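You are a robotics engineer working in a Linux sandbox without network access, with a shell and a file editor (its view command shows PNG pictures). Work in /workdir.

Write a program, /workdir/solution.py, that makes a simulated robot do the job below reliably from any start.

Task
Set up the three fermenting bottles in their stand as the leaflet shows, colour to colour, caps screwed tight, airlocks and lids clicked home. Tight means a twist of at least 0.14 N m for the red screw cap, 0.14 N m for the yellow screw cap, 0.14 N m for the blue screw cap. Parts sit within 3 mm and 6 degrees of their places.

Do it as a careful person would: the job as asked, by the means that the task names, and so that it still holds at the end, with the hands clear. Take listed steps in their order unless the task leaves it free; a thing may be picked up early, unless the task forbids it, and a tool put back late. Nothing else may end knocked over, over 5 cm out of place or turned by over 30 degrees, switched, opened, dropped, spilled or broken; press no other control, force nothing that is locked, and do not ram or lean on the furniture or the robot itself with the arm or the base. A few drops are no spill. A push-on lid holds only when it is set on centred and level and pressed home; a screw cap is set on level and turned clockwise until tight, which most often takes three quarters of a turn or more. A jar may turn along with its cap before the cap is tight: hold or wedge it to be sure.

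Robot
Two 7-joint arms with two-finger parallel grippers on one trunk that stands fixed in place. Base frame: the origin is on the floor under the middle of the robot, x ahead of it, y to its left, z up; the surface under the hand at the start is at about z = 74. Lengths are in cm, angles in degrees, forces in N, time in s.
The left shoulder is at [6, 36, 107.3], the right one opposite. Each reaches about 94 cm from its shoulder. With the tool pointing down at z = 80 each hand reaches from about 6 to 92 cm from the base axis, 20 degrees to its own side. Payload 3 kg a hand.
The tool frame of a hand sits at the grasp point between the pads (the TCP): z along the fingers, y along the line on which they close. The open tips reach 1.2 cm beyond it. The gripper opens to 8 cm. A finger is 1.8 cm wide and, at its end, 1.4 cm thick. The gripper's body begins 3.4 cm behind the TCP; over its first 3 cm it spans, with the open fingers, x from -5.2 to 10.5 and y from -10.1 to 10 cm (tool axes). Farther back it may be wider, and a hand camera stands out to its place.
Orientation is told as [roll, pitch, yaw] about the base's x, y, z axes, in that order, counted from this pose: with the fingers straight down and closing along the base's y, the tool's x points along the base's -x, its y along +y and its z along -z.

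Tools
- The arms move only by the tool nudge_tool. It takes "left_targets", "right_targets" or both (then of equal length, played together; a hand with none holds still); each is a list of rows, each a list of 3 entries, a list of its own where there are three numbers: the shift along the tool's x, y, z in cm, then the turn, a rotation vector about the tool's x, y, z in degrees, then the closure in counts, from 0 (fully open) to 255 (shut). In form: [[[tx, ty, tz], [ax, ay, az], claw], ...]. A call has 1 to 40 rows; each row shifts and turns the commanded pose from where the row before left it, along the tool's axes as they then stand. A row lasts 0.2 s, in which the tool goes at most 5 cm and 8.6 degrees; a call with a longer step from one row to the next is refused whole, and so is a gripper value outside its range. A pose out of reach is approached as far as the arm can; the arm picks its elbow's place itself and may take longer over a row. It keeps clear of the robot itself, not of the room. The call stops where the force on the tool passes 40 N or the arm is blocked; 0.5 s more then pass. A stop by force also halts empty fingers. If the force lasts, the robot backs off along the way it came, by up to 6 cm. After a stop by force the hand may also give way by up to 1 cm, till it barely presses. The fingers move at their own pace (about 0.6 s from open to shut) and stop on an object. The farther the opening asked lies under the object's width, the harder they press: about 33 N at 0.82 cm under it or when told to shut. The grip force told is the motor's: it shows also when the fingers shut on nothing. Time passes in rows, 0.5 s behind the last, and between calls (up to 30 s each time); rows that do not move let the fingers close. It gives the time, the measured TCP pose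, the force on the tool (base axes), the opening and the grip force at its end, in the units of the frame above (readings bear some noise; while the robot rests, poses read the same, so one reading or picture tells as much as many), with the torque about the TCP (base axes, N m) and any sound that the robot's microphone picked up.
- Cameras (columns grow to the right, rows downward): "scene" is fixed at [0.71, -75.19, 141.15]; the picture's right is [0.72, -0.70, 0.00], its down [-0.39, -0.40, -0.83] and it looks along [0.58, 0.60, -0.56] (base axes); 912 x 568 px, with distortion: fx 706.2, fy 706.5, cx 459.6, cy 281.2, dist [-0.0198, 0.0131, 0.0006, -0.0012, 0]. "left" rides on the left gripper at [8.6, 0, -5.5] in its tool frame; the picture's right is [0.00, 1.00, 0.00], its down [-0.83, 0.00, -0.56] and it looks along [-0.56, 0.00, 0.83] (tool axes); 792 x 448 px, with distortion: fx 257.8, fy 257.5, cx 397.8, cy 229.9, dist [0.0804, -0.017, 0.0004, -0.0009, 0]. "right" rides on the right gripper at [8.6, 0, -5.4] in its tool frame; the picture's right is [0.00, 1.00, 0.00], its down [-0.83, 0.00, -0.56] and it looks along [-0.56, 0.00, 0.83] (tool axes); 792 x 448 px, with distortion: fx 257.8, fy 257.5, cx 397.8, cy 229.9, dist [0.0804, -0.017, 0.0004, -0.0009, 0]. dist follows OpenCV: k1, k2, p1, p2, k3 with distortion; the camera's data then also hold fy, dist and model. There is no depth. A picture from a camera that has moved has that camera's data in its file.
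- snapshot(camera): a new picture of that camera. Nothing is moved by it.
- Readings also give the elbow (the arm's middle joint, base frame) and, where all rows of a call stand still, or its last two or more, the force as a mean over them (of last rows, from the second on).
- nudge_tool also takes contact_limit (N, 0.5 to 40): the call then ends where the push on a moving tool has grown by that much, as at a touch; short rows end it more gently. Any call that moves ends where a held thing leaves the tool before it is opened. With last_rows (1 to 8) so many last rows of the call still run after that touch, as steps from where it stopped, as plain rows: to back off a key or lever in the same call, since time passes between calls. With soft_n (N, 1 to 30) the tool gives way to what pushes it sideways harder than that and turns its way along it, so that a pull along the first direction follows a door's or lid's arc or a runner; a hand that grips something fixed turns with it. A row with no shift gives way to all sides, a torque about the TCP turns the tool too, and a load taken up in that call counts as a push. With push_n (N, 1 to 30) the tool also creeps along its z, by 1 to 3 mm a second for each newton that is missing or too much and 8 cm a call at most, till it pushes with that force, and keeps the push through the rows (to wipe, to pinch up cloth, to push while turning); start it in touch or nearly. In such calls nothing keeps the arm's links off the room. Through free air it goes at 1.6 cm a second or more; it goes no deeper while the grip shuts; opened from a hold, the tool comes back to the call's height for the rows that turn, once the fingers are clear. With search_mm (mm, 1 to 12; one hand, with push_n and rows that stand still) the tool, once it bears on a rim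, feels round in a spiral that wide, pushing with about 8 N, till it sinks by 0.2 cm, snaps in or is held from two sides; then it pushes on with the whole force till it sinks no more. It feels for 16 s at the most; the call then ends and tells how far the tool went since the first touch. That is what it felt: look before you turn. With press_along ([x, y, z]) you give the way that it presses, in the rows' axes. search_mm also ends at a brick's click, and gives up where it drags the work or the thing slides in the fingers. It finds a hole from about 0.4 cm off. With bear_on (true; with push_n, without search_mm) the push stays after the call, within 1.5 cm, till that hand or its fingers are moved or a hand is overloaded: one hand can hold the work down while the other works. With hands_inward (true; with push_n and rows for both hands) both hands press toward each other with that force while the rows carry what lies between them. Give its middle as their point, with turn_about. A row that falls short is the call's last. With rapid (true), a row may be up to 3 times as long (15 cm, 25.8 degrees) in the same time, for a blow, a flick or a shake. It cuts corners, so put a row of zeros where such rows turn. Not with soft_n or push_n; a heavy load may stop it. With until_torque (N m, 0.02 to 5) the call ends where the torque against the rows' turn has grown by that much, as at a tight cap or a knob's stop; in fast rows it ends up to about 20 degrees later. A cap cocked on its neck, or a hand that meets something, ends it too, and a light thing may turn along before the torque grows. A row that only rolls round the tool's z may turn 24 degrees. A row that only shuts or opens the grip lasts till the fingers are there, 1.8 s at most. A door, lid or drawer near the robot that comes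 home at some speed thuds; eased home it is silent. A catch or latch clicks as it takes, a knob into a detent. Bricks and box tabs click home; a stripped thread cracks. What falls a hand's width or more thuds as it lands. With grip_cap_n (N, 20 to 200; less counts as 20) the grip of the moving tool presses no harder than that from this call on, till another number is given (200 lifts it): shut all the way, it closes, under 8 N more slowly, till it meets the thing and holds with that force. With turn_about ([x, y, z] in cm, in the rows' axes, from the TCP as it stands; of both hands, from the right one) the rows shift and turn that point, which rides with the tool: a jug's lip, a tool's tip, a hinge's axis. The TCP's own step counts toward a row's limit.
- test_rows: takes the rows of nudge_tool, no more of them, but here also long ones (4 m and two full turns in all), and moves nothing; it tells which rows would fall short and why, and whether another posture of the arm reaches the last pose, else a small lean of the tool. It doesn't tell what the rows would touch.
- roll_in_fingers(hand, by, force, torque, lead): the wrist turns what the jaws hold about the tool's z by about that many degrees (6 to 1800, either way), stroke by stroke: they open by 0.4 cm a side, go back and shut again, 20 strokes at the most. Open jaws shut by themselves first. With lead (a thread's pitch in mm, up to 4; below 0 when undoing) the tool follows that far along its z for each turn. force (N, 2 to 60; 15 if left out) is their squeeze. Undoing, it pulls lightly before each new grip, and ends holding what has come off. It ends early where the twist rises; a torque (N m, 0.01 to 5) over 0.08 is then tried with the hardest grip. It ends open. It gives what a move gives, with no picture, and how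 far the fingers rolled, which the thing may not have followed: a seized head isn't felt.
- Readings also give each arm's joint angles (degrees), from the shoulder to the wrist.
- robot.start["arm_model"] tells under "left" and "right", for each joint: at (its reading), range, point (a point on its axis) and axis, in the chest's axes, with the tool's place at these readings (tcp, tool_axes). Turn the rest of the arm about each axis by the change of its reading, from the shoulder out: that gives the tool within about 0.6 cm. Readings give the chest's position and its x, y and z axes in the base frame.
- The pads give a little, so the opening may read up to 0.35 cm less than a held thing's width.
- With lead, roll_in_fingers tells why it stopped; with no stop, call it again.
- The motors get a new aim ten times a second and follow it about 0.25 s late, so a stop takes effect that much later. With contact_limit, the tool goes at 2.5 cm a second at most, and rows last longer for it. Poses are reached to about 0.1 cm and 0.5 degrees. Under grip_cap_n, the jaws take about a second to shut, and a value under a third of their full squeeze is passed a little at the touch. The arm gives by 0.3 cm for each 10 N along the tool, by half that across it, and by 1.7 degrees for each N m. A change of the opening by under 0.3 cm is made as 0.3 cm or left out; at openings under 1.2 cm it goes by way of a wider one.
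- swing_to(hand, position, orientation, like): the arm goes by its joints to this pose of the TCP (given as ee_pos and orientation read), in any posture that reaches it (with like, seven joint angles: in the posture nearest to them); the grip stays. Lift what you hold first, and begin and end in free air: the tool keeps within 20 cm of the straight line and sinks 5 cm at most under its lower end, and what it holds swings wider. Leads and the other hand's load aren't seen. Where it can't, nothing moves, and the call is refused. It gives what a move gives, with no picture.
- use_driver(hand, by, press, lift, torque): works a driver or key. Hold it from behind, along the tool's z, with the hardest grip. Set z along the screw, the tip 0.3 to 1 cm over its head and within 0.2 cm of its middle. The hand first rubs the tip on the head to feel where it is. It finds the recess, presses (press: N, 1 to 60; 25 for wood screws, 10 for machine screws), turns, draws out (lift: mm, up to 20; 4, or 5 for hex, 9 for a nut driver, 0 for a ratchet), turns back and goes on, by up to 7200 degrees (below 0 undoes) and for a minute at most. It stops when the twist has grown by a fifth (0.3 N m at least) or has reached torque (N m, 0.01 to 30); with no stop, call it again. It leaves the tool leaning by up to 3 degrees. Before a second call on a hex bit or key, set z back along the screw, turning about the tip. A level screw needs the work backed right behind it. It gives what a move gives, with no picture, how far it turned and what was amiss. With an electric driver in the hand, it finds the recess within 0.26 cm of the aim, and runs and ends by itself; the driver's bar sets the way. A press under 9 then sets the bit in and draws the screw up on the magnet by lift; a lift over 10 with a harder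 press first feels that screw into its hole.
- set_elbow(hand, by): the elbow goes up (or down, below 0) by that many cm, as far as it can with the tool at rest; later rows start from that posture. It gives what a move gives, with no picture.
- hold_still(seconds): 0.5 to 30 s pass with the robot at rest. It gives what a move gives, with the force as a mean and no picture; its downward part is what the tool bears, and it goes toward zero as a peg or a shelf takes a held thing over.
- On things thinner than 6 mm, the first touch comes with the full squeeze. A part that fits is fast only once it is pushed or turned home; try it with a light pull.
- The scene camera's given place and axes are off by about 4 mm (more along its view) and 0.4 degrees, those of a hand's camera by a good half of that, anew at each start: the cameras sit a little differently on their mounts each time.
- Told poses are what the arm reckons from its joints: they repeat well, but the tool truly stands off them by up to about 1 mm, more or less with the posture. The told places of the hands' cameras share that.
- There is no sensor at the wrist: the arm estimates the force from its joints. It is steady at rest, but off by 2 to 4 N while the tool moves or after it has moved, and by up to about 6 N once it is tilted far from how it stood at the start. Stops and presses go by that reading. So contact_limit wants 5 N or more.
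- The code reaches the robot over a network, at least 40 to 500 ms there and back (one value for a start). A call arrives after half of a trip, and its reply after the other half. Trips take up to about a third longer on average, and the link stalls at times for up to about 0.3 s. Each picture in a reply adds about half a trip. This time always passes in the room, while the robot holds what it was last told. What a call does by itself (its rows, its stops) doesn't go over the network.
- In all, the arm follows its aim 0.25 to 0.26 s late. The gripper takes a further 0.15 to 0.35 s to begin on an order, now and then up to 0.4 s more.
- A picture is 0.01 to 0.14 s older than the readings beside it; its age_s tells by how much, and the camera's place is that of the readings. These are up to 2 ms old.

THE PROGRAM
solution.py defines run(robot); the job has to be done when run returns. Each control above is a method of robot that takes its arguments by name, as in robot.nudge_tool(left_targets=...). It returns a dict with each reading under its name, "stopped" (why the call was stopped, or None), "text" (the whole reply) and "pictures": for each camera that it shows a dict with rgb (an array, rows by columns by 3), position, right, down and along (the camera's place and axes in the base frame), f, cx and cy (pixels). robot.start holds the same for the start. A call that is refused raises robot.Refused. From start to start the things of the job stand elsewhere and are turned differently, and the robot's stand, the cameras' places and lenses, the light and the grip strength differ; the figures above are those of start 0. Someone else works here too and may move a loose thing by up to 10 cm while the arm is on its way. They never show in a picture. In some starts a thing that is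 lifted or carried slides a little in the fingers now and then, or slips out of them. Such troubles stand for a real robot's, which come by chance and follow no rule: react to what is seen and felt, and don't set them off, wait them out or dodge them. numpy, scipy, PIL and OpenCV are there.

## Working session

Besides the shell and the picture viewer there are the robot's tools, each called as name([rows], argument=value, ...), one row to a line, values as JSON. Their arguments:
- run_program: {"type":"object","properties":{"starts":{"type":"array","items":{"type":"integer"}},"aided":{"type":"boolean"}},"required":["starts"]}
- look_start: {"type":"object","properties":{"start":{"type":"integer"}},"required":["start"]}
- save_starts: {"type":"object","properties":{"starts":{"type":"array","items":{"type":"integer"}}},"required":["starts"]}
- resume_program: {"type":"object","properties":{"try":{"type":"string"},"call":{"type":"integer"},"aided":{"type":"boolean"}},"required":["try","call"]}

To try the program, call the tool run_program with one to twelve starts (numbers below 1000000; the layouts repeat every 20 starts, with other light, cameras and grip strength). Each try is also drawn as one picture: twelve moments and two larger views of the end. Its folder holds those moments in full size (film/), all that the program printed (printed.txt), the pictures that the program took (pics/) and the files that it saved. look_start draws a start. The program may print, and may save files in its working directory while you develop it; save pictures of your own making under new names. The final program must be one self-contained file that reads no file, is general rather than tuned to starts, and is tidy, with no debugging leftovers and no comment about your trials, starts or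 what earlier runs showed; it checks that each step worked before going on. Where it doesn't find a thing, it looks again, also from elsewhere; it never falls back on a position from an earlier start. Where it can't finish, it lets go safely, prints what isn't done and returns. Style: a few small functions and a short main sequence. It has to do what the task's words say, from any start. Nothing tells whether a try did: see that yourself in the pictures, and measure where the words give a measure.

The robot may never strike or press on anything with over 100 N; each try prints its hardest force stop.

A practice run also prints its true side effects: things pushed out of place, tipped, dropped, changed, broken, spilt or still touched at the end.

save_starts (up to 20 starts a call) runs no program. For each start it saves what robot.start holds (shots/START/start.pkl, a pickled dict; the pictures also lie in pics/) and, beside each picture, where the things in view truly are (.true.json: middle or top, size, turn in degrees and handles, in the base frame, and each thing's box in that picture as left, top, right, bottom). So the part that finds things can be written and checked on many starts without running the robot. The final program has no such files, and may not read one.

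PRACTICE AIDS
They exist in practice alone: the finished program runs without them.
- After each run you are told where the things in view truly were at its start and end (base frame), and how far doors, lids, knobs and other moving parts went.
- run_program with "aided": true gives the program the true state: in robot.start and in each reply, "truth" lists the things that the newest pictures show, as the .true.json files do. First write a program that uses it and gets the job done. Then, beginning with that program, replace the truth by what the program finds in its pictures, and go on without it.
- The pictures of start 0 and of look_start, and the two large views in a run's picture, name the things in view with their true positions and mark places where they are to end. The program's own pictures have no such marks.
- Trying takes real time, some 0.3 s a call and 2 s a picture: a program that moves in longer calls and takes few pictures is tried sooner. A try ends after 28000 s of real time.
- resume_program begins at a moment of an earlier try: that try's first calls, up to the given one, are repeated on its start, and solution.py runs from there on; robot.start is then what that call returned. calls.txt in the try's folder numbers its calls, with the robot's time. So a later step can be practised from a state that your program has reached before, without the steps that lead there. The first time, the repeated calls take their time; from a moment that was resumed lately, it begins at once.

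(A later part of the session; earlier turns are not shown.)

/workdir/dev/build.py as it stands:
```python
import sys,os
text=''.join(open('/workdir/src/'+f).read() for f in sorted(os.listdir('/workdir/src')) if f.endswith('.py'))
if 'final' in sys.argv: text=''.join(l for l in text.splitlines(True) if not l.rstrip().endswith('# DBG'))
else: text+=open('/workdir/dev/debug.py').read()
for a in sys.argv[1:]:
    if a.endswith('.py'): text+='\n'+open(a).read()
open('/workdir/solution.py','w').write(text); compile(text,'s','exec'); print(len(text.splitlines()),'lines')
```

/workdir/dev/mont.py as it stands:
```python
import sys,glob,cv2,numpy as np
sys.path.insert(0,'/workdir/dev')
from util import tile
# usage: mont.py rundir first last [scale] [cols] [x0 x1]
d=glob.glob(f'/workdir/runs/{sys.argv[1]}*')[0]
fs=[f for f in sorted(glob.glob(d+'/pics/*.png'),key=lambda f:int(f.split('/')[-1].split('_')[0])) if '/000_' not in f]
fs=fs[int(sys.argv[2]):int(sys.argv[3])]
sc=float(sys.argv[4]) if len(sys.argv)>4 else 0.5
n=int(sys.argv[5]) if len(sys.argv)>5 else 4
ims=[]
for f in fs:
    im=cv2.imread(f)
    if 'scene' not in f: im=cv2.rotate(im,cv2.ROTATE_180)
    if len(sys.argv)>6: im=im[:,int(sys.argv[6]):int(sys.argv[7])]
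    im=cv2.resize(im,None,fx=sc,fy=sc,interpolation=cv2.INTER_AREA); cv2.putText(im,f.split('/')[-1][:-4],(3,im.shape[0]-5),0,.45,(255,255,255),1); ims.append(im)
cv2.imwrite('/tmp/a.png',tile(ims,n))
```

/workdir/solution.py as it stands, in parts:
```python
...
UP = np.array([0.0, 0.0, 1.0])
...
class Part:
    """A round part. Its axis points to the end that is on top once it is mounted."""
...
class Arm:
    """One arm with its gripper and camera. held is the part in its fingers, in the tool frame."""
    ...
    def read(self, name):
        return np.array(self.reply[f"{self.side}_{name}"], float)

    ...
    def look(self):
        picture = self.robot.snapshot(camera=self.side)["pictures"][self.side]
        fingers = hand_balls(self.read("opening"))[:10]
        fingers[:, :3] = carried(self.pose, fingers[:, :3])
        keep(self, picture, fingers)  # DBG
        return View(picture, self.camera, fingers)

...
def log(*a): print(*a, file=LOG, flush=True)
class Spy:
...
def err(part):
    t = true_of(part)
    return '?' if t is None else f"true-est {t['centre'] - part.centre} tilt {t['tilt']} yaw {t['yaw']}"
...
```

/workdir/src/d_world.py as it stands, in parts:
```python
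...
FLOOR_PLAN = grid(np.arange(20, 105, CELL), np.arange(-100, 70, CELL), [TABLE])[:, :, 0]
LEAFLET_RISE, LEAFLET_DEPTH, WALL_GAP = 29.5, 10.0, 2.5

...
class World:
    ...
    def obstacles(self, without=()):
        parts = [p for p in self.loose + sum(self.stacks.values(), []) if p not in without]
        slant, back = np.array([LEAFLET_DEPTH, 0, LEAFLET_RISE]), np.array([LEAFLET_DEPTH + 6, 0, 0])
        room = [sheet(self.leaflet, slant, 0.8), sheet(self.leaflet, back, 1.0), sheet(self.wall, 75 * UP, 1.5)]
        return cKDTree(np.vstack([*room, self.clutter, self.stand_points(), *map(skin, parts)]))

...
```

```bash
cd /workdir; ls runs/015_start40; for s in 40 47 58; do echo == $s; grep -v '^   ' runs/015_start$s/log.txt | grep -v '^TURN\|^LOOSE' | cut -c1-190 | head -75; done | head -90
```

```text
calls.txt
data.pkl
film
film.png
log.txt
pics
printed.txt
solution.py
== 40
WORLD Stand(top=array([66.34,  0.82, 77.  ]), yaw=np.float64(-70.06634742049506), score=0.0) [0.96, 0.97] [(array([ 0.2 ,  0.1 , -0.41,  0.08,  0.15, -0.02]), array([ 0.  , -0.04,  0.13])), 
FETCH yellow bottle [71.92 24.62 80.3 ] left [ 71.92  24.62  85.3    0.     0.   -60.  ] 0.02
FIT yellow bottle moved [-0.12 -0.05  0.  ] scores 0.74 0.76 fine-rough [0.02 0.11 0.  ] az 0.0 155.0 true-est [-0.1   0.13 -0.  ] tilt 0 yaw -84.0
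PICKED yellow bottle true-est [-0.16  0.1  -0.  ] tilt 0 yaw -84.0 
HOVER yellow bottle true-est [-0.09  0.11  0.05] tilt 0 yaw -104.0 seat true-est [-0.04 -0.02  4.  ] tilt 0 yaw -104.0
IN yellow bottle true-est [-0.07  0.16  0.02] tilt 0 yaw -104.0 seat true-est [-0.04  0.08  0.  ] tilt 0 yaw -104.0
AFTER   seat true-est [-0.04  0.08  0.  ] tilt 0 yaw -104.0
FETCH red bottle [45.02 13.87 80.3 ] left [ 45.02  13.87  85.3    0.     0.   -70.  ] 0.05
FIT red bottle moved [ 0.05 -0.06  0.  ] scores 0.91 0.64 fine-rough [ 0.05 -0.06  0.  ] az 0.0 100.0 true-est [-0.17  0.19 -0.  ] tilt 0 yaw 51.0
PICKED red bottle true-est [-0.05  0.2  -0.  ] tilt 0 yaw 52.0 
HOVER red bottle true-est [-0.15  0.26 -0.01] tilt 0 yaw 52.0 seat true-est [-0.11  0.26  4.  ] tilt 0 yaw 52.0
IN red bottle true-est [-0.11  0.23  0.02] tilt 0 yaw 52.0 seat true-est [-0.11  0.26  0.  ] tilt 0 yaw 52.0
AFTER   seat true-est [-0.11  0.26  0.  ] tilt 0 yaw 52.0
FETCH blue bottle [80.61 36.47 80.3 ] left [ 80.61  36.47  85.3    0.     0.   -40.  ] 0.17
FIT blue bottle moved [-0.02 -0.13  0.  ] scores 0.92 0.77 fine-rough [-0.04  0.02  0.  ] az 0.0 129.0 true-est [-0.18  0.07 -0.  ] tilt 0 yaw 73.0
PICKED blue bottle true-est [-0.15  0.11  0.  ] tilt 0 yaw 73.0 
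HOVER blue bottle true-est [-0.08  0.21  0.07] tilt 0 yaw 34.0 seat true-est [0.03 0.2  4.2 ] tilt 0 yaw 34.0
IN blue bottle true-est [-0.1   0.17  0.02] tilt 0 yaw 33.0 seat true-est [-0.07  0.1   0.  ] tilt 0 yaw 33.0
AFTER   seat true-est [-0.07  0.1   0.  ] tilt 0 yaw 33.0
FETCH yellow ring [87.18 22.75 74.5 ] left [ 87.    23.05  75.67   0.   -26.   -60.  ] 2.62
FAILED the left arm did not get where it was sent
FETCH yellow ring [87.21 22.67 74.5 ] left [ 87.03  22.98  75.67   0.   -26.   -60.  ] 2.64
FAILED the left arm did not get where it was sent
FETCH yellow ring [87.2  22.66 74.5 ] left [ 87.02  22.97  75.67   0.   -26.   -60.  ] 2.64
FAILED the left arm did not get where it was sent
FETCH red ring [47.09 23.39 74.5 ] left [ 47.09  23.39  75.45   0.     0.   -60.  ] 0.05
FIT red ring moved [ 0.08 -0.12 -0.  ] scores 0.92 0.92 fine-rough [-0.01  0.04 -0.  ] az 0.0 14.0 true-est [-0.17  0.22  0.  ] tilt 0 yaw 170.0
PICKED red ring true-est [-0.12  0.2  -0.  ] tilt 0 yaw 170.0 
HOVER red ring true-est [-0.16  0.23 -0.02] tilt 0 yaw 160.0 seat true-est [-0.11  0.26  4.8 ] tilt 0 yaw 160.0
IN red ring true-est [-0.11  0.25 -0.  ] tilt 0 yaw 160.0 seat true-est [-0.11  0.26  0.  ] tilt 0 yaw 160.0
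AFTER   seat true-est [-0.11  0.26  0.  ] tilt 0 yaw 160.0
FETCH blue ring [62.58 34.23 74.5 ] left [ 62.58  34.23  75.45   0.     0.   -50.  ] 0.16
FIT blue ring moved [ 0.09 -0.15 -0.  ] scores 0.93 0.91 fine-rough [-0.03 -0.01 -0.  ] az 0.0 127.0 true-est [-0.17  0.23  0.  ] tilt 0 yaw -2.0
PICKED blue ring true-est [-0.19  0.21  0.  ] tilt 0 yaw -2.0 
HOVER blue ring true-est [-0.02  0.18 -0.06] tilt 0 yaw -52.0 seat true-est [0.03 0.2  5.  ] tilt 0 yaw -52.0
IN blue ring true-est [ 0.01  0.21 -0.03] tilt 0 yaw -52.0 seat true-est [0.03 0.2  0.  ] tilt 0 yaw -52.0
AFTER   seat true-est [-0.07  0.2   0.  ] tilt 0 yaw -52.0
FETCH red cap [58.01 22.37 75.15] left [ 58.01  22.37  75.55   0.     0.   -60.  ] 0.01
FIT red cap moved [ 0.01 -0.03 -0.  ] scores 0.92 0.88 fine-rough [ 0.01 -0.03 -0.  ] az 0.0 156.0 true-est [-0.13  0.16 -0.05] tilt 0 yaw -71.0
PICKED red cap true-est [-0.12  0.16  0.05] tilt 0 yaw -71.0 
HOVER red cap true-est [-0.1   0.23 -0.01] tilt 0 yaw -81.0 seat true-est [-0.11  0.26  3.5 ] tilt 0 yaw -81.0
IN red cap true-est [-0.14  0.13  0.  ] tilt 0 yaw -81.0 seat true-est [-0.11  0.16  0.4 ] tilt 0 yaw -81.0
AFTER   seat true-est [-0.11  0.26  0.4 ] tilt 0 yaw -81.0
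TIGHTEN red left 300.0 [63.61  8.34 87.8   0.    0.   80.  ]
CAP   seat true-est [-0.11  0.26  0.4 ] tilt 0 yaw -81.0
TIGHT   seat true-est [10.29 -4.54 -7.8 ] tilt 90 yaw -108.0
FETCH blue cap [47.89 36.62 75.15] left [ 47.89  36.62  75.55   0.     0.   -40.  ] 0.11
FIT blue cap moved [ 0.09 -0.01 -0.  ] scores 0.87 0.93 fine-rough [ 0.09 -0.01 -0.  ] az 0.0 128.0 ?
PICKED blue cap ? 
HOVER blue cap ? seat ?
IN blue cap ? seat ?
AFTER   seat ?
TIGHTEN blue left 300.0 [69.07 -6.7  87.8   0.    0.   70.  ]
CAP   seat ?
TIGHT   seat ?
SHIFT red airlock [ 60.32 -54.96  75.5 ] right [ 59.66 -54.72  75.5    0.     0.   -20.  ] 0.09346628881482108
FIT red airlock moved [-0.1   0.15 -0.  ] scores 0.84 0.76 fine-rough [ 0.02 -0.06 -0.  ] az 160.0 162.0 true-est [-0.11  0.01  0.  ] tilt 90 yaw -18.0
PICKED red airlock true-est [-0.11  0.03  0.  ] tilt 90 yaw -114.0 
SHIFT red airlock [56.  20.  75.5] right [56.   19.3  75.5   0.    0.   89.76] 0.3170670687908365
FIT red airlock moved [-0.19 -0.11 -0.  ] scores 0.86 0.64 fine-rough [-0.04 -0.1  -0.  ] az -90.0 -90.0 true-est [-0.11  0.01  0.  ] tilt 90 yaw 180.0
PICKED red airlock true-est [-0.03  0.01 -0.  ] tilt 90 yaw -180.0 
FAILED no hand can mount the red airlock
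FETCH red airlock [56.15 20.05 75.5 ] left [  56.03   19.36   75.56    0.     12.   -100.  ] 1.26
FIT red airlock moved [-0.06 -0.19 -0.  ] scores 0.85 0.77 fine-rough [-0.03 -0.02 -0.  ] az -100.0 -90.0 true-est [-0.09  0.24  0.  ] tilt 90 yaw 180.0
PICKED red airlock true-est [-0.06  0.24  0.  ] tilt 90 yaw -180.0 
HOVER red airlock true-est [-0.12  0.06 -0.43] tilt 0 yaw 122.0 seat true-est [-0.11  0.16  3.3 ] tilt 0 yaw 122.0
FAILED the red airlock did not click
FETCH red airlock [55.99 19.95 75.5 ] left [ 56.34  19.34  75.56   0.    12.   -60.  ] 1.14
FIT red airlock moved [-0.05  0.01 -0.  ] scores 0.83 0.75 fine-rough [ 0.03 -0.14 -0.  ] az -60.0 -60.0 true-est [-0.14  0.14  0.  ] tilt 90 yaw -150.0
PICKED red airlock true-est [-0.08  0.22  0.1 ] tilt 91 yaw -148.0 
HOVER red airlock true-est [-0.09  0.09 -0.43] tilt 1 yaw 128.0 seat true-est [-0.11  0.06  3.4 ] tilt 1 yaw 128.0
FAILED the red airlock did not click
FETCH blue airlock [ 85.64 -44.99  75.5 ] right [ 84.98 -44.75  75.64   0.    20.   160.  ] 1.44
FIT blue airlock moved [-0.28  0.14 -0.  ] scores 0.9 0.81 fine-rough [ 0.06 -0.01 -0.  ] az 160.0 158.0 ?
PICKED blue airlock ? 
== 47
WORLD Stand(top=array([ 56.95, -15.93,  77.  ]), yaw=np.float64(-90.05755567892673), score=0.0) [0.97, 0.97] [(array([ 0.1 , -0.08, -0.25,  0.09,  0.12, -0.05]), array([-0.04, -0.03,  0.08])
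SHIFT yellow airlock [ 67.01 -20.83  75.5 ] right [ 67.01 -20.83  75.5    0.     0.   -10.  ] 0.32777558007129215
FIT yellow airlock moved [ 0.08  0.03 -0.  ] scores 0.9 0.82 fine-rough [ 0.04 -0.11 -0.  ] az -100.0 -101.0 true-est [ 0.01 -0.1   0.  ] tilt 90 yaw 79.0
PICKED yellow airlock true-est [ 0.   -0.05  0.  ] tilt 90 yaw 0.0 
FETCH yellow bottle [73.51 11.   80.3 ] left [ 73.51  11.    85.3    0.     0.   -90.  ] 0.17
FIT yellow bottle moved [-0.07 -0.03 -0.  ] scores 0.75 0.8 fine-rough [-0.07 -0.03 -0.  ] az 0.0 105.0 true-est [ 0.06 -0.07  0.  ] tilt 0 yaw 167.0
PICKED yellow bottle true-est [ 0.02 -0.07 -0.  ] tilt 0 yaw 167.0 
HOVER yellow bottle true-est [ 0.09 -0.1  -0.01] tilt 0 yaw 168.0 seat true-est [ 0.15 -0.17  3.9 ] tilt 0 yaw 168.0
IN yellow bottle true-est [ 0.02 -0.09 -0.  ] tilt 0 yaw 167.0 seat true-est [ 0.05 -0.07  0.  ] tilt 0 yaw 167.0
AFTER   seat true-est [ 0.05 -0.07  0.  ] tilt 0 yaw 167.0
FETCH red bottle [56.39 17.46 80.3 ] left [ 56.39  17.46  85.3    0.     0.   -60.  ] 0.06
FIT red bottle moved [ 0.01 -0.05  0.  ] scores 0.89 0.69 fine-rough [ 0.01 -0.05  0.  ] az 0.0 119.0 true-est [-0.   -0.01 -0.  ] tilt 0 yaw 134.0
PICKED red bottle true-est [0.11 0.03 0.  ] tilt 0 yaw 135.0 
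```

```bash
cd /workdir && for s in 40 47 58; do echo == $s; grep -n -B3 'FAILED' runs/015_start$s/log.txt | cut -c1-330 | head -40; done
```

```text
== 40
144-   #153 181.3 l [ 59.96  -6.59  98.7    0.3   -0.1  -80.1 ] miss [-0.04  0.08 -0.3 ] F [ 0.  -1.2 -1.2] w 5.37    
145-   #154 183.3 l [ 60.    23.07  98.9    0.2  -26.1  -60.4 ] miss [ 0.    0.02 -0.1 ] F [ 1.1 -1.1 -1.5] w 5.37    
146-   #155 185.7 l [ 86.64  23.08  82.12   0.3  -25.8  -60.  ] miss [-0.36  0.03  0.45] F [-0.7 -1.6  0.6] w 5.37  stopped in row 8 (left hand): the force on the tool passed its limit at 186 N (the readings are from after the stop); the commanded pose is now the me  
147:FAILED the left arm did not get where it was sent
--
178-   #187 227.8 l [ 38.03  50.12 109.86  -0.2    0.    -0.1 ] miss [ 0.03  0.11 -0.09] F [-0.1 -0.9 -0.5] w 5.37    
179-   #189 230.3 l [ 59.92  22.92  98.96   0.1  -25.9  -60.  ] miss [-0.08 -0.05 -0.04] F [-0.3  0.3 -0.5] w 5.37    
180-   #190 232.8 l [ 86.6   23.08  81.81   0.   -25.8  -59.9 ] miss [-0.43  0.11  0.14] F [-1.1 -2.1 -0.7] w 5.37  stopped in row 8 (left hand): the force on the tool passed its limit at 140 N (the readings are from after the stop); the commanded pose is now the me  
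181:FAILED the left arm did not get where it was sent
--
212-   #222 272.8 l [ 38.03  50.05 109.92  -0.3   -0.1    0.1 ] miss [ 0.01  0.06 -0.05] F [ 0.4  0.1 -1.2] w 5.37    
213-   #224 275.3 l [ 59.88  22.9   98.89   0.   -25.8  -60.3 ] miss [-0.12 -0.06 -0.11] F [-0.9 -0.1  0.2] w 5.37    
214-   #225 277.8 l [ 86.52  22.87  81.61  -0.7  -25.7  -60.  ] miss [-0.5  -0.09 -0.06] F [ 0.4 -0.9  0.4] w 5.37  stopped in row 8 (left hand): the force on the tool passed its limit at 155 N (the readings are from after the stop); the commanded pose is now the me  
215:FAILED the left arm did not get where it was sent
--
586-   #548 669.4 r [55.98 19.33 75.59 -0.1   0.   90.1 ] miss [-0.02  0.04  0.01] F [-1.   0.   1.3] w 2.85 c   true-est [-0.08  0.06  0.04] tilt 90 yaw -179.0
587-   #549 670.6 r [55.97 19.3  75.5  -0.1   0.   90.1 ] miss [-0.03  0.   -0.08] F [-0.3 -0.1 -1. ] w 4.05    true-est [0.03 0.09 0.13] tilt 90 yaw 180.0
588-   #550 671.6 r [56.04 19.3  81.48 -0.1   0.   90.1 ] miss [ 0.07  0.   -0.02] F [ 1.2 -2.4 -0.2] w 4.05    
589:FAILED no hand can mount the red airlock
--
651-   #613 746.6 l [ 63.7    8.32  86.77   0.7  -77.9  -70.4 ] miss [ 0.06 -0.02  0.02] F [ 0.  -0.7 -0.5] w 2.88    true-est [-0.13  0.04 -0.41] tilt 0 yaw 122.0
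652-   #614 747.6 l [ 63.71   8.32  86.51   0.7  -77.9  -70.4 ] miss [ 0.05 -0.01  0.  ] F [-0.4  0.1 -0.2] w 2.88    true-est [-0.14  0.04 -0.35] tilt 0 yaw 122.0
653-   #615 748.6 l [ 63.7    8.29  86.27   0.6  -77.9  -70.3 ] miss [ 0.03 -0.04  0.01] F [-0.2 -0.9  0. ] w 2.88    true-est [-0.13  0.07 -0.41] tilt 0 yaw 122.0
654:FAILED the red airlock did not click
--
721-   #685 833.0 l [ 63.62   8.26  86.75   0.9  -77.9  -70.7 ] miss [ 0.   -0.02  0.03] F [-0.6 -1.7  0.3] w 2.91    true-est [-0.14  0.17 -0.38] tilt 1 yaw 128.0
722-   #686 834.0 l [ 63.64   8.26  86.52   0.9  -77.9  -70.7 ] miss [ 0.02 -0.01  0.04] F [-0.5 -1.3 -0.5] w 2.91    true-est [-0.16  0.17 -0.45] tilt 1 yaw 128.0
723-   #687 835.0 l [ 63.64   8.25  86.26   0.8  -77.9  -70.6 ] miss [ 0.02 -0.02  0.02] F [-0.4 -0.8  0.1] w 2.91    true-est [-0.16  0.18 -0.39] tilt 1 yaw 128.0
724:FAILED the red airlock did not click
== 47
611-   #539 701.2 r [ 56.87 -23.91  98.78  -1.7    0.9  -60.  ] miss [-0.1   0.05 -0.22] F [-0.6 -1.  -1.3] w 4.03    
612-   #540 703.8 r [ 59.86 -64.67  98.72  -0.4   20.3  -90.5 ] miss [-0.14  0.03 -0.28] F [ 0.7  0.5 -2.4] w 4.03    
613-   #541 705.2 r [ 59.86 -64.64  89.02  -0.4   19.9  -90.2 ] miss [-0.14  0.06  7.38] F [ 0.2 -1.2 -0.7] w 4.03  stopped in row 4 (right hand): the force on the tool passed its limit at 140 N (the readings are from after the stop); the commanded pose is now the m  
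614:FAILED the right arm did not get where it was sent
--
641-   picture 73
642-   #570 734.5 r [ 38.03 -49.98 109.93  -0.2   -0.2   -0.2 ] miss [ 0.03  0.02 -0.07] F [ 0.4 -1.1 -1.6] w 8.0    
643-LOOSE [('blue lid', [44.5, -42.1, 75.0], np.False_, np.float64(0.93)), ('blue airlock', [74.9, -45.4, 75.5], np.True_, np.float64(0.92)), ('yellow lid', [54.6, -33.5, 75.0], np.False_, np.float64(0.92)), ('white bell', [50.6, -51.8, 75.6], np.False_, np.float64(0.86)), ('white bell', [56.6, -48.7, 75.6], np.False_, np.float6
644:FAILED the yellow airlock is not to be seen
--
699-   #625 801.4 r [ 56.84 -15.88  92.13  -0.5  -77.9  -29.4 ] miss [-0.08  0.02  1.89] F [-1.7  0.4  0.8] w 2.85 c stopped in row 2 (right hand): the force on the tool changed by as much as was asked; the commanded pose now lies on the row's line, as far along as t  true-est [0.03 0.01 0.16] tilt 0 yaw 72.0
700-   #626 802.5 r [ 56.83 -15.88  92.13  -0.5  -77.9  -29.4 ] miss [-0.09  0.02  1.89] F [-1.8  0.3  0.8] w 2.85 c stopped in row 2 (right hand): the force on the tool changed by as much as was asked; the commanded pose now lies on the row's line, as far along as t  true-est [-0.06  0.01  0.16] tilt 0 yaw 72.0
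701-   #627 819.5 r [ 56.99 -15.31  92.22  -0.5  -78.   -29.5 ] miss [0.16 0.57 0.09] F [-3.  -0.9  7.3] w 2.85 psp  {'the right tool went since the first touch': [0.15, 0.56, 0.1]} true-est [-0.02  0.04  0.17] tilt 0 yaw 72.0
702:FAILED the yellow airlock does not go in
--
843-   #772 1006.6 r [ 57.07 -23.84  86.82  -0.1  -78.2   60.  ] miss [0.06 0.03 0.02] F [ 0.1  1.8 -0.6] w 2.85    ?
844-   #773 1007.8 r [ 57.04 -23.84  86.53  -0.2  -78.2   60.  ] miss [ 0.02  0.02 -0.03] F [-0.4  1.  -1.2] w 2.85    ?
845-   #774 1008.9 r [ 57.03 -23.84  86.3   -0.1  -78.2   59.9 ] miss [0.   0.01 0.  ] F [ 0.   1.3 -0.5] w 2.85    ?
846:FAILED the blue airlock did not click
--
913-   #844 1105.1 r [ 56.87 -24.18  86.67  -0.9  -70.    60.9 ] miss [-0.02 -0.03 -0.01] F [-0.3  1.4  0.5] w 2.85    ?
914-   #845 1106.1 r [ 56.85 -24.19  86.45  -0.9  -70.    60.9 ] miss [-0.03 -0.03  0.02] F [-0.2  1.2  0.4] w 2.85    ?
915-   #846 1107.2 r [ 56.89 -24.19  86.2   -0.9  -70.    60.9 ] miss [ 0.02 -0.02  0.02] F [-0.3  2.  -0.4] w 2.85    ?
916:FAILED the blue airlock did not click
--
986-   #919 1200.0 r [ 56.92 -24.04  86.6    0.4  -70.4   59.7 ] miss [ 0.01 -0.01 -0.03] F [-0.1 -0.1 -0.2] w 2.85    ?
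987-   #920 1201.0 r [ 56.9  -24.04  86.35   0.5  -70.4   59.7 ] miss [-0.02 -0.01 -0.02] F [-0.6  0.1 -0.2] w 2.85    ?
988-   #921 1202.0 r [ 56.92 -24.04  86.1    0.4  -70.4   59.7 ] miss [ 0.01 -0.   -0.01] F [-0.6 -0.8 -0.5] w 2.85    ?
989:FAILED the blue airlock did not click
== 58
488-   #446 547.2 l [ 64.1   34.24  80.57   0.1    0.   -49.9 ] miss [-0.04 -0.03  0.02] F [ 0.5 -0.9  0.9] w 4.71    
489-   #447 550.4 l [ 64.09  34.2   75.43   0.1    0.1  -49.9 ] miss [-0.05 -0.07 -0.12] F [1.2 0.  0.3] w 4.71 c   
490-   #448 551.8 l [ 64.1   34.19  75.44   0.1    0.1  -49.9 ] miss [-0.02 -0.06 -0.07] F [1.3 0.  0.2] w 0.0    
491:FAILED the fingers missed the blue cap
--
624-   #556 715.0 l [  55.92   -2.41   98.72    1.4     0.1  -200.  ] miss [-0.02  0.06 -0.28] F [ 0.3 -1.  -1.7] w 4.06    
625-   #557 719.2 l [ 44.64 -17.76  98.85  -0.2   20.   -59.9 ] miss [-0.05  0.02 -0.15] F [ 0.8  0.7 -1.2] w 4.06    
626-   #558 720.6 l [ 44.76 -17.79  86.28  -0.1   20.2  -60.2 ] miss [ 0.07 -0.01  4.65] F [1.2 0.1 5.5] w 4.06  stopped in row 4 (left hand): the force on the tool passed its limit at 197 N (the readings are from after the stop); the commanded pose is now the me  
627:FAILED the left arm did not get where it was sent
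--
654-   picture 82
655-   #587 753.0 r [ 38.07 -49.98 110.    -0.2   -0.1   -0.2 ] miss [0.07 0.02 0.  ] F [-0.5  0.3 -0.5] w 8.0    
656-LOOSE [('blue lid', [53.3, -39.0, 75.0], np.False_, np.float64(0.95)), ('red lid', [52.8, -48.2, 75.0], np.False_, np.float64(0.96)), ('blue airlock', [52.6, -30.2, 75.5], np.True_, np.float64(0.93)), ('white bell', [68.1, -22.3, 75.5], np.False_, np.float64(0.93)), ('white bell', [73.7, -44.5, 75.5], np.False_, np.float64(0
657:FAILED the yellow airlock is not to be seen
--
682-   picture 92
683-   #613 786.9 r [ 38.15 -50.   110.01  -0.1    0.     0.1 ] miss [ 0.15 -0.    0.01] F [ 2.8 -0.7 -0.2] w 8.0    
684-LOOSE [('blue lid', [53.3, -39.0, 75.0], np.False_, np.float64(0.96)), ('red lid', [52.9, -48.2, 75.0], np.False_, np.float64(0.95)), ('white bell', [68.1, -22.3, 75.6], np.False_, np.float64(0.93)), ('blue airlock', [52.5, -30.2, 75.5], np.True_, np.float64(0.93)), ('yellow lid', [56.0, -14.6, 75.0], np.False_, np.float64(0
685:FAILED the yellow airlock is not to be seen
--
777-   #704 904.0 r [ 55.91  -2.51  86.74   0.5  -77.7   79.4 ] miss [ 0.03  0.08 -0.01] F [ 0.   0.1 -2.4] w 2.91    ?
778-   #705 905.0 r [ 55.89  -2.5   86.5    0.5  -77.8   79.3 ] miss [0.   0.06 0.  ] F [ 0.9  0.5 -1.7] w 2.91    ?
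779-   #706 905.9 r [ 55.91  -2.51  86.3    0.5  -77.8   79.3 ] miss [0.02 0.03 0.05] F [ 0.6  0.4 -3.1] w 2.91    ?
780:FAILED the blue airlock did not click
--
847-   #776 990.7 r [ 55.9   -2.51  86.81   0.4  -78.    79.8 ] miss [-0.03  0.02  0.04] F [ 0.3 -0.6 -2.2] w 2.85    ?
848-   #777 991.7 r [ 55.92  -2.49  86.57   0.4  -78.    79.7 ] miss [0.   0.03 0.04] F [ 0.5 -0.3 -1.2] w 2.85    ?
849-   #778 992.7 r [ 55.92  -2.5   86.33   0.4  -78.    79.7 ] miss [0.   0.01 0.04] F [-1.2  0.4 -0.7] w 2.85    ?
850:FAILED the blue airlock did not click
--
918-   #849 1076.3 r [ 55.83  -2.42  86.78  -0.7  -77.9   80.6 ] miss [-0.04  0.09  0.02] F [ 0.7 -0.6 -1.7] w 2.85    ?
919-   #850 1077.3 r [ 55.85  -2.42  86.57  -0.7  -77.9   80.6 ] miss [-0.01  0.06  0.05] F [ 0.3  0.3 -1.3] w 2.85    ?
920-   #851 1078.3 r [ 55.85  -2.41  86.31  -0.7  -77.9   80.6 ] miss [-0.    0.05  0.03] F [-0.2  0.1 -0.2] w 2.85    ?
921:FAILED the blue airlock did not click
```

View /workdir/runs/015_start40/film.png

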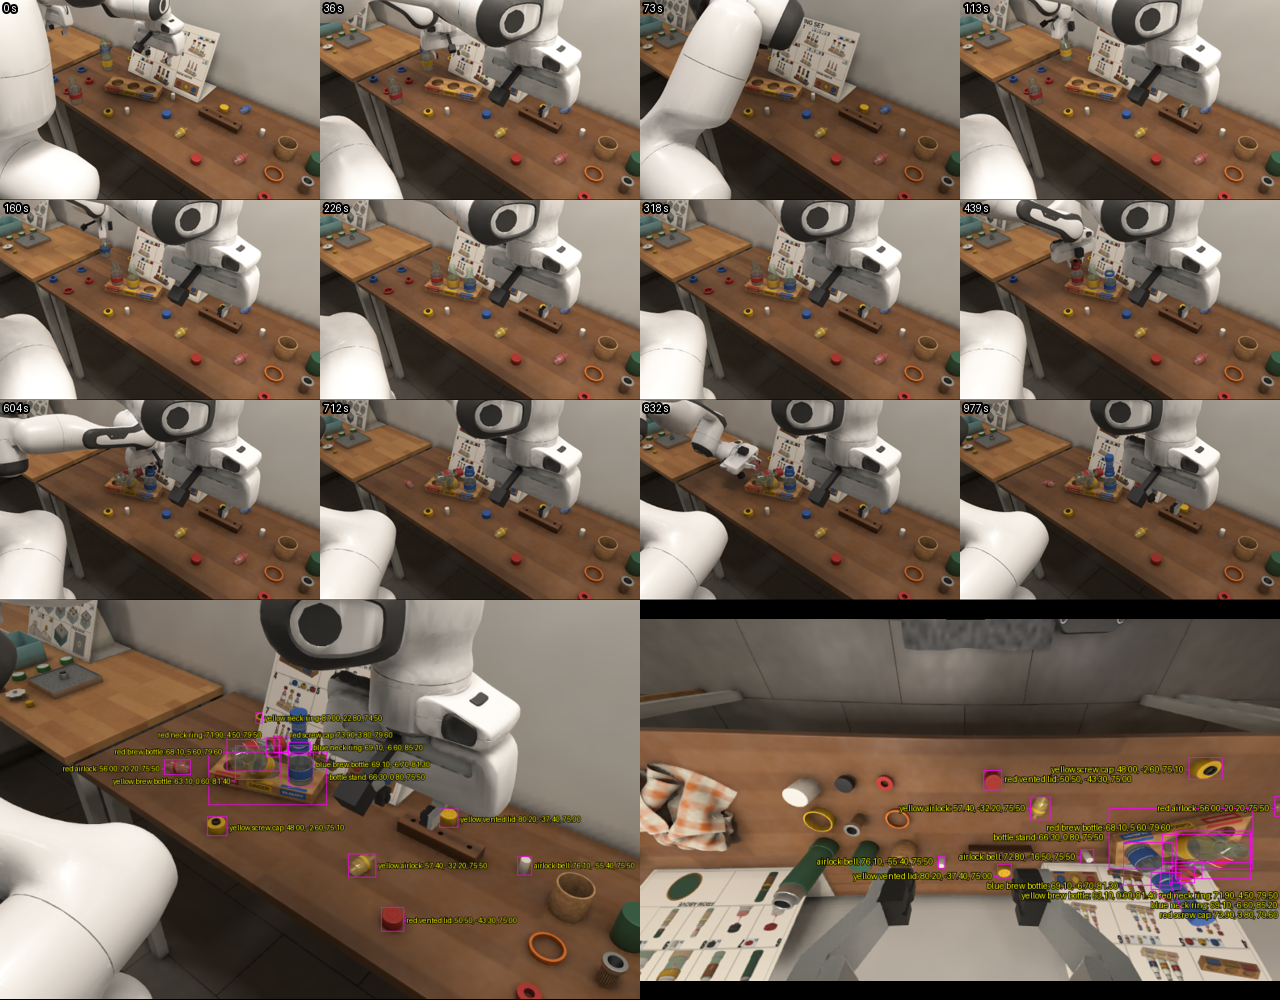

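```bash
cd /workdir && awk '/^TIGHTEN red/,/^TIGHT /' runs/015_start40/log.txt | grep -v ' p  *$' | cut -c1-250 | sed 's/(left hand).*limit//' ; echo; awk '/^TIGHTEN blue/,/^FETCH|^SHIFT/' runs/015_start47/log.txt | grep -v ' p  *$' | cut -c1-200 | tail -22; grep WORLD runs/015_start40/log.txt | cut -c150-500
```

```text
TIGHTEN red left 300.0 [63.61  8.34 87.8   0.    0.   80.  ]
   #335 397.6 l [ 63.6    8.34  94.37   0.     0.   -70.  ] miss [-0.02 -0.03  0.02] F [ 0.9  0.3 -0.8] w 4.68    
   #337 398.8 l [ 63.61   8.3   99.02   0.     0.   -70.  ] miss [-0.   -0.06  0.02] F [ 0.9 -1.1 -0.9] w 4.68    
   #338 403.2 l [63.58  8.27 99.06  0.1  -0.1  79.8 ] miss [-0.03 -0.07  0.06] F [ 1.7 -0.4 -1.2] w 4.68    
   #339 404.3 l [63.63  8.35 93.79  0.1  -0.1  79.8 ] miss [ 0.02  0.01 -0.01] F [ 1.   0.  -1.1] w 4.68    
CAP   seat true-est [-0.11  0.26  0.4 ] tilt 0 yaw -81.0
   picture 74
   #341 408.0 l [63.62  8.37 87.76  0.1  -0.1  79.9 ] miss [ 0.01  0.03 -0.04] F [ 1.3 -1.3 -0.4] w 4.68 c   
   #342 409.7 l [63.6   8.35 87.76  0.1  -0.1  79.9 ] miss [-0.01  0.   -0.03] F [ 0.9 -1.5 -0.3] w 3.63    
TURN red 45 z 87.76 F [-3.6  2.   8.1] tz -0.02 51.0 183.0 [63.7, 8.5, 87.8] 0
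TURN red 90 z 87.75 F [-1.7  2.1  8.8] tz -0.11 52.0 137.0 [63.9, 8.3, 87.8] 1
TURN red 135 z 87.73 F [-1.5  2.9 11. ] tz -0.1 51.0 93.0 [63.8, 8.1, 87.8] 2
TURN red 180 z 87.68 F [-1.4  3.2 10.5] tz -0.15 51.0 48.0 [63.6, 8.1, 87.7] 2
TURN red 225 z 87.62 F [0.6 4.  9.8] tz -0.07 51.0 2.0 [63.5, 8.2, 87.7] 1
TURN red 270 z 87.58 F [ 2.1  1.3 10.7] tz 0.0 50.0 319.0 [63.5, 8.4, 87.6] 1
   #349 421.3 l [  63.73    8.35   87.58   -0.3     0.   -190.  ] miss [-0.03 -0.01 -0.27] F [2.2 1.1 5.2] w 3.63    
   #350 422.9 l [  63.74    8.34   87.58   -0.3     0.   -189.9 ] miss [-0.01 -0.02 -0.19] F [ 1.   0.9 -0.2] w 4.71    
   #351 430.3 l [63.63  8.34 87.66 -0.2   0.2  80.2 ] miss [ 0.02  0.   -0.14] F [-0.1  0.3 -1. ] w 4.71    
   #352 432.0 l [63.6   8.35 87.68 -0.2   0.3  79.8 ] miss [-0.02  0.01 -0.08] F [ 1.3 -0.5 -0.3] w 3.63    
TURN red 315 z 87.64 F [-1.2  1.  10.2] tz -0.12 49.0 274.0 [63.7, 8.4, 87.5] 0
TURN red 360 z 87.61 F [-1.3  1.9 10.6] tz -0.19 49.0 229.0 [63.7, 8.4, 87.5] 0
TURN red 405 z 87.58 F [-1.8  1.   9.4] tz 0.06 49.0 184.0 [63.7, 8.3, 87.5] 0
TURN red 450 z 87.52 F [-2.9  4.  20.1] tz -0.14 49.0 139.0 [63.7, 8.3, 87.4] 0
TURN red 495 z 87.49 F [-1.9  2.8 21.1] tz -0.03 49.0 94.0 [63.7, 8.3, 87.4] 0
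TURN red 540 z 87.48 F [-3.   3.4 22.9] tz 0.14 49.0 50.0 [63.7, 8.3, 87.4] 0
   #359 443.5 l [  63.76    8.35   87.49    0.      0.1  -189.9 ] miss [-0.03  0.01 -0.56] F [ 1.7  0.6 10.4] w 3.63    
   #360 445.1 l [  63.76    8.34   87.49   -0.1     0.1  -189.9 ] miss [-0.02 -0.   -0.39] F [ 0.5 -0.8  0. ] w 4.71    
   #361 452.4 l [63.58  8.27 87.27  0.4   0.   79.8 ] miss [-0.03 -0.07 -0.53] F [ 0.9 -0.3 -1.1] w 4.71    
   #362 454.2 l [63.59  8.26 87.27  0.4   0.   79.7 ] miss [-0.01 -0.06 -0.37] F [ 0.9 -0.4 -1.4] w 3.63    
TURN red 585 z 87.23 F [-5.7  0.9 22.2] tz 0.38 7.0 47.0 [63.7, 8.5, 87.4] 1
TURN red 630 z 87.23 F [-4.4  2.4 20. ] tz 0.19 -38.0 47.0 [63.8, 8.4, 87.4] 1
TURN red 675 z 87.24 F [-3.   3.  21.8] tz 0.29 -83.0 47.0 [63.8, 8.2, 87.4] 1
TURN red 720 z 87.21 F [-3.8  3.1 21.9] tz 0.46 -128.0 47.0 [63.7, 8.3, 87.4] 0
TURN red 765 z 87.19 F [ 0.2  2.6 20.3] tz 0.18 -173.0 47.0 [63.7, 8.4, 87.4] 0
TURN red 810 z 87.23 F [ 1.3  0.5 18.6] tz 0.27 142.0 47.0 [63.7, 8.4, 87.4] 0
   #369 466.4 l [  63.86    8.35   87.23   -0.1     0.2  -190.1 ] miss [-0.01 -0.03 -0.47] F [ 1.4  1.9 14. ] w 3.63    
   #370 468.4 l [  63.86    8.37   87.26    0.      0.2  -190.1 ] miss [-0.01 -0.   -0.3 ] F [1.3 0.1 0.2] w 4.71    
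   #371 475.8 l [63.31  8.31 87.22  0.6   0.1  79.8 ] miss [-0.3  -0.03 -0.58] F [ 0.5 -0.5 -1.2] w 4.71    
   #372 477.4 l [63.31  8.31 87.22  0.6   0.1  79.7 ] miss [-0.21 -0.02 -0.4 ] F [ 0.6 -0.5 -1.2] w 0.0    
TURN red 855 z 84.28 F [ 3.2  1.  12.2] tz 0.26 62.0 180.0 [73.0, 3.5, 79.6] 90
TURN red 900 z 84.4 F [ 1.9 -0.8 22. ] tz 0.0 113.0 122.0 [72.1, 3.1, 81.3] 84
   #375 481.9 l [ 63.36   8.08  83.79  -2.7    1.3  -13.9 ] miss [-0.22 -0.13 -0.61] F [ 1.6  1.1 -1. ] w 0.0 p stopped in row 2  at 48 N (the readings are from after the stop); the commanded pose is
TURN red 945 z 83.79 F [ 1.6  1.1 -1. ] tz -0.02 64.0 180.0 [72.9, 3.5, 79.7] 90
TURN red 990 z 83.62 F [-2.7 12.8 23.7] tz 0.14 61.0 172.0 [72.3, 2.3, 79.8] 89
TURN red 1035 z 83.64 F [-3.1  9.2 19.9] tz 0.06 86.0 148.0 [72.4, 2.7, 80.2] 86
TURN red 1080 z 83.57 F [-1.1  8.6 20.7] tz 0.11 142.0 92.0 [72.3, 3.1, 80.8] 81
   #379 488.1 l [  63.61    8.28   83.62   -1.8     0.5  -148.5 ] miss [-0.08 -0.15 -0.47] F [ 3.6  4.6 11.4] w 0.0    
   #380 490.4 l [  63.62    8.22   83.72   -1.5     0.6  -148.6 ] miss [-0.05 -0.17 -0.23] F [ 1.8 -0.9  1.3] w 4.71    
   #381 491.4 l [  63.39    8.15   89.05   -2.5     0.5  -148.6 ] miss [-0.23 -0.07 -0.67] F [ 0.2 -1.  -0.5] w 4.71    
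TIGHT   seat true-est [10.29 -4.54 -7.8 ] tilt 90 yaw -108.0

TURN blue 585 z 87.07 F [-5.6  0.1 20.7] tz 0.19
TURN blue 630 z 87.05 F [-0.8  1.9 20.7] tz 0.19
TURN blue 675 z 87.05 F [-0.2 -1.5 21.6] tz 0.17
TURN blue 720 z 87.04 F [ 2.2 -1.2 21.3] tz 0.27
TURN blue 765 z 87.04 F [-0.9 -3.9 23.8] tz 0.34
TURN blue 810 z 87.02 F [-0.9 -3.6 21.8] tz 0.03
   #521 673.4 r [ 57.01 -24.02  87.05  -0.7    0.4  -60.1 ] miss [-0.05  0.04 -0.52] F [ 1.7 -2.7 10.9] w 3.62    
   #522 675.3 r [ 57.03 -24.03  87.05  -0.6    0.3  -60.1 ] miss [-0.02  0.02 -0.36] F [ 0.6 -0.4  0.1] w 4.62    
   #523 682.7 r [ 56.81 -23.88  87.19  -0.2   -0.4  209.8 ] miss [-0.13  0.04 -0.61] F [ 0.5 -1.1 -0.5] w 4.62    
   #524 683.9 r [ 56.79 -23.94  87.14  -0.4   -0.6  209.6 ] miss [-0.11 -0.03 -0.48] F [ 0.8 -0.6  1. ] w 3.65    
TURN blue 855 z 87.03 F [-5.  -0.5 22.9] tz 0.33
TURN blue 900 z 87.06 F [-1.5  2.4 20.9] tz 0.15
TURN blue 945 z 87.04 F [ 1.6 -0.8 21.5] tz 0.18
TURN blue 990 z 87.03 F [ 1.6 -2.3 21. ] tz 0.01
TURN blue 1035 z 87.05 F [-1.  -3.4 23.3] tz 0.17
TURN blue 1080 z 87.03 F [-0.4 -4.9 21.4] tz 0.13
   #531 695.7 r [ 57.07 -24.    87.04  -1.1    0.8  -59.9 ] miss [-0.03  0.02 -0.52] F [ 2.8 -4.1 11.2] w 3.62    
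   #532 697.3 r [ 57.09 -24.    87.04  -1.     0.7  -60.  ] miss [-0.    0.01 -0.37] F [ 1.1 -0.4 -0.4] w 4.62    
   #533 698.4 r [ 56.87 -23.9   92.46  -1.7    0.9  -60.  ] miss [-0.22  0.1  -0.58] F [-1.  -1.1 -1.8] w 4.62    
TIGHT   seat ?
   picture 63
FETCH yellow airlock [ 60.  -64.   75.5] right [ 60.   -64.7   75.64   0.    20.   -90.14] 1.49
 -0.02]), array([ 0.  , -0.04,  0.13])), (array([-0.09, -0.05,  0.36, -0.24,  0.12, -0.26]), array([-0.  ,  0.04,  0.03]))] [ 77.5 -27.   74.   77.5  16.5  74. ] [96.5 96.5] 18 cpu 14.732468432
```

```bash
cd /workdir && grep -n 'picture' runs/015_start40/log.txt | sed -n '30,36p'; sed -n 147,152p runs/015_start40/log.txt | cut -c1-200; python dev/mont.py 015_start40 32 33 1.0 1
```

```text
127:   picture 29
133:   picture 30
141:   picture 31
150:   picture 32
154:   picture 33
159:   picture 34
161:   picture 35
FAILED the left arm did not get where it was sent
   #156 187.1 l [ 86.52  23.07  81.82  -0.5  -25.3  -60.1 ] miss [-0.12 -0.01 -0.3 ] F [-0.1 -0.7  0.4] w 6.39    
   #157 188.1 l [ 86.56  23.13  87.94  -0.3  -25.3  -60.1 ] miss [0.04 0.06 0.12] F [ 1.1 -0.3 -1.3] w 6.39    
   picture 32
   #159 189.2 l [ 86.54  23.1   87.89  -0.3  -25.3  -60.1 ] miss [0.01 0.01 0.03] F [ 0.3 -0.4 -0.9] w 7.98    
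   #160 190.0 r [ 37.88 -49.86 110.13   0.1    0.3   -0.1 ] miss [0.02 0.01 0.01] F [-0.1 -3.   0.7] w 8.01    
```

View /tmp/a.png

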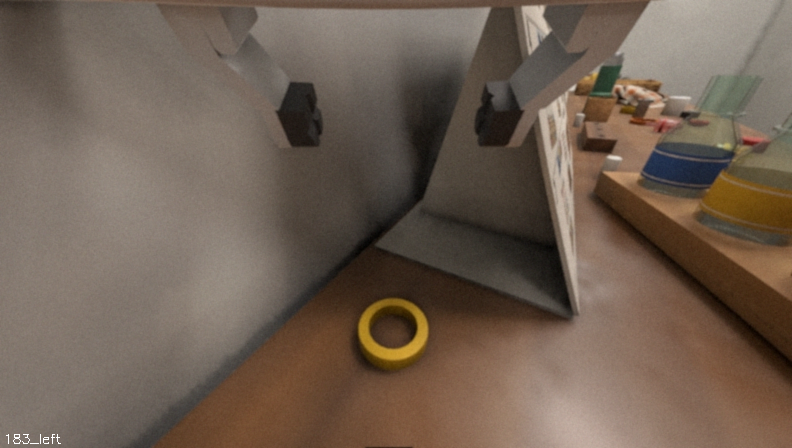

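```bash
cd /workdir && python dev/mont.py 015_start47 62 65 1.0 2; cat runs/012_start5/log.txt | cut -c1-120; grep -n "^52[0-9]\|^53[0-5]" runs/015_start47/calls.txt | cut -c1-200 | tail -5
```

```text
L 1.4 [44.99 15.   99.94] [ 0.  -0.2  0.2] [-0.9, 1.1, 2.4] [-0.06, 0.07, 0.08] 8.0 0.0  {}
L 9.6 [45.01 15.06 99.98] [ 0.  -0.1 90.1] [-0.4, 1.0, 0.3] [-0.11, 0.1, -0.01] 8.0 0.1  {}
L 13.5 [45.01 15.22 99.99] [  0.2   0.  144. ] [0.7, 2.8, 1.1] [-0.35, 0.02, -0.11] 4.0 0.2  {}
back 27.0 [ 74.81 -57.88  96.04] [ 0.  -0.2  0. ] [-3.8, -1.1, 0.5] [0.02, -0.2, 0.17] 0.0 29.8 stopped in row 20 (right
side 35.9 [ 69.99 -58.04  96.02] [-0.5  0.1 90.3] [-3.6, -0.6, 1.2] [0.0, -0.23, 0.03] 0.0 29.4 stopped in row 18 (right
camera 43.9 [ 69.08 -58.01  96.02] [  0.1  -0.2 179.9] [-1.8, -1.4, 2.1] [-0.03, -0.1, 0.15] 0.0 29.7 stopped in row 16 
45 55.4 [ 71.64 -57.98  96.02] [-0.  -0.1 45.2] [-0.8, -2.3, 0.2] [0.03, -0.02, -0.04] 0.0 29.6 stopped in row 22 (right
-45 64.8 [ 71.83 -58.02  95.91] [ -0.3   0.  -44.9] [-2.4, -1.3, -1.3] [0.15, -0.26, 0.18] 0.0 29.0 stopped in row 22 (r
p20 72.6 [ 76.65 -57.98 100.01] [  0.1 -19.9  -0.2] [-1.8, 0.2, 0.7] [-0.22, 0.06, 0.1] 0.0 29.8 stopped in row 19 (righ
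tip 81.0 [ 78.46 -57.99 100.09] [ -0.1 -59.9   0.1] [-1.9, -1.6, 2.5] [-0.1, 0.12, 0.09] 0.0 29.6 stopped in row 23 (rig
531:531 695.7 s nudge_tool
532:532 697.3 s nudge_tool
533:533 698.4 s nudge_tool
534:534 698.5 s snapshot
535:535 698.9 s test_rows
```

View /tmp/a.png

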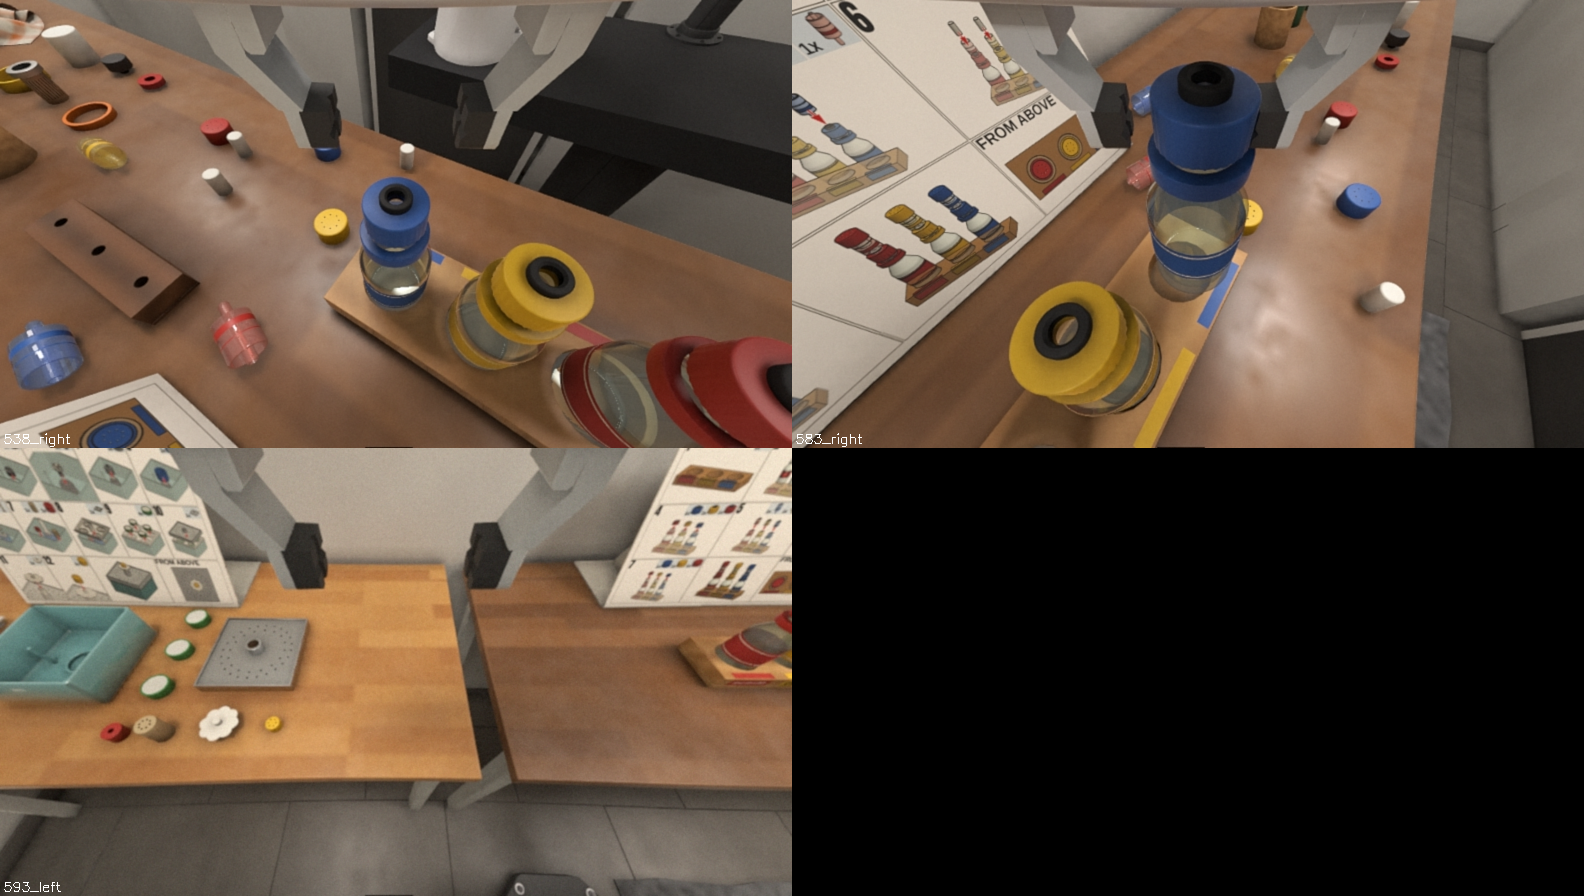

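```bash
cd /workdir && ls -l --time-style=full-iso runs/015_start47/solution.py runs/015_start47/log.txt solution.py | cut -c30-; sed -i 's/29.5, 10.0, 2.5/29.5, 10.0, 0.5/; s/sheet(self.wall, 75 \* UP, 1.5)/sheet(self.wall, 60 * UP, 1.0)/' src/d_world.py
cat > dev/x1.py <<'EOF'
def run(robot):
    robot = Spy(robot)
    robot.start = dict(robot.start, pictures={s: robot.snapshot(camera=s)['pictures'][s] for s in ('left',)})
    robot.start.setdefault('arm_model', {'left': {'point': [[6, 36, 0]]}})
    arm = Arm(robot, 'left'); cap = Part('cap', 'red', np.array([63.6, 8.4, 87.4]), UP)
    arm.claw = int(255 * (1 - 4.65 / 8))
    log(err(cap))
    for w in (4.65, 5.2, 6, 7, 8):
        arm.claw = int(255 * (1 - w / 8)); arm.reply = robot.nudge_tool(left_targets=[[[0, 0, 0], [0, 0, 0], arm.claw]]); arm.look(); log(w, arm.pose, arm.read('wrist_force'), arm.read('opening'), err(cap))
    log(arm.reply['text'][:1500])
    arm.reply = robot.nudge_tool(left_targets=[[[0, 0, -2], [0, 0, 0], 0]] * 2); arm.look(); log(arm.pose, err(cap))
EOF
python dev/build.py dev/x1.py
```

```text
86 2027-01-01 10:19:25.468741184 +0000 runs/015_start47/log.txt
82 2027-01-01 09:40:38.270545233 +0000 runs/015_start47/solution.py
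82 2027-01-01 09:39:24.447488091 +0000 solution.py
1144 lines
```

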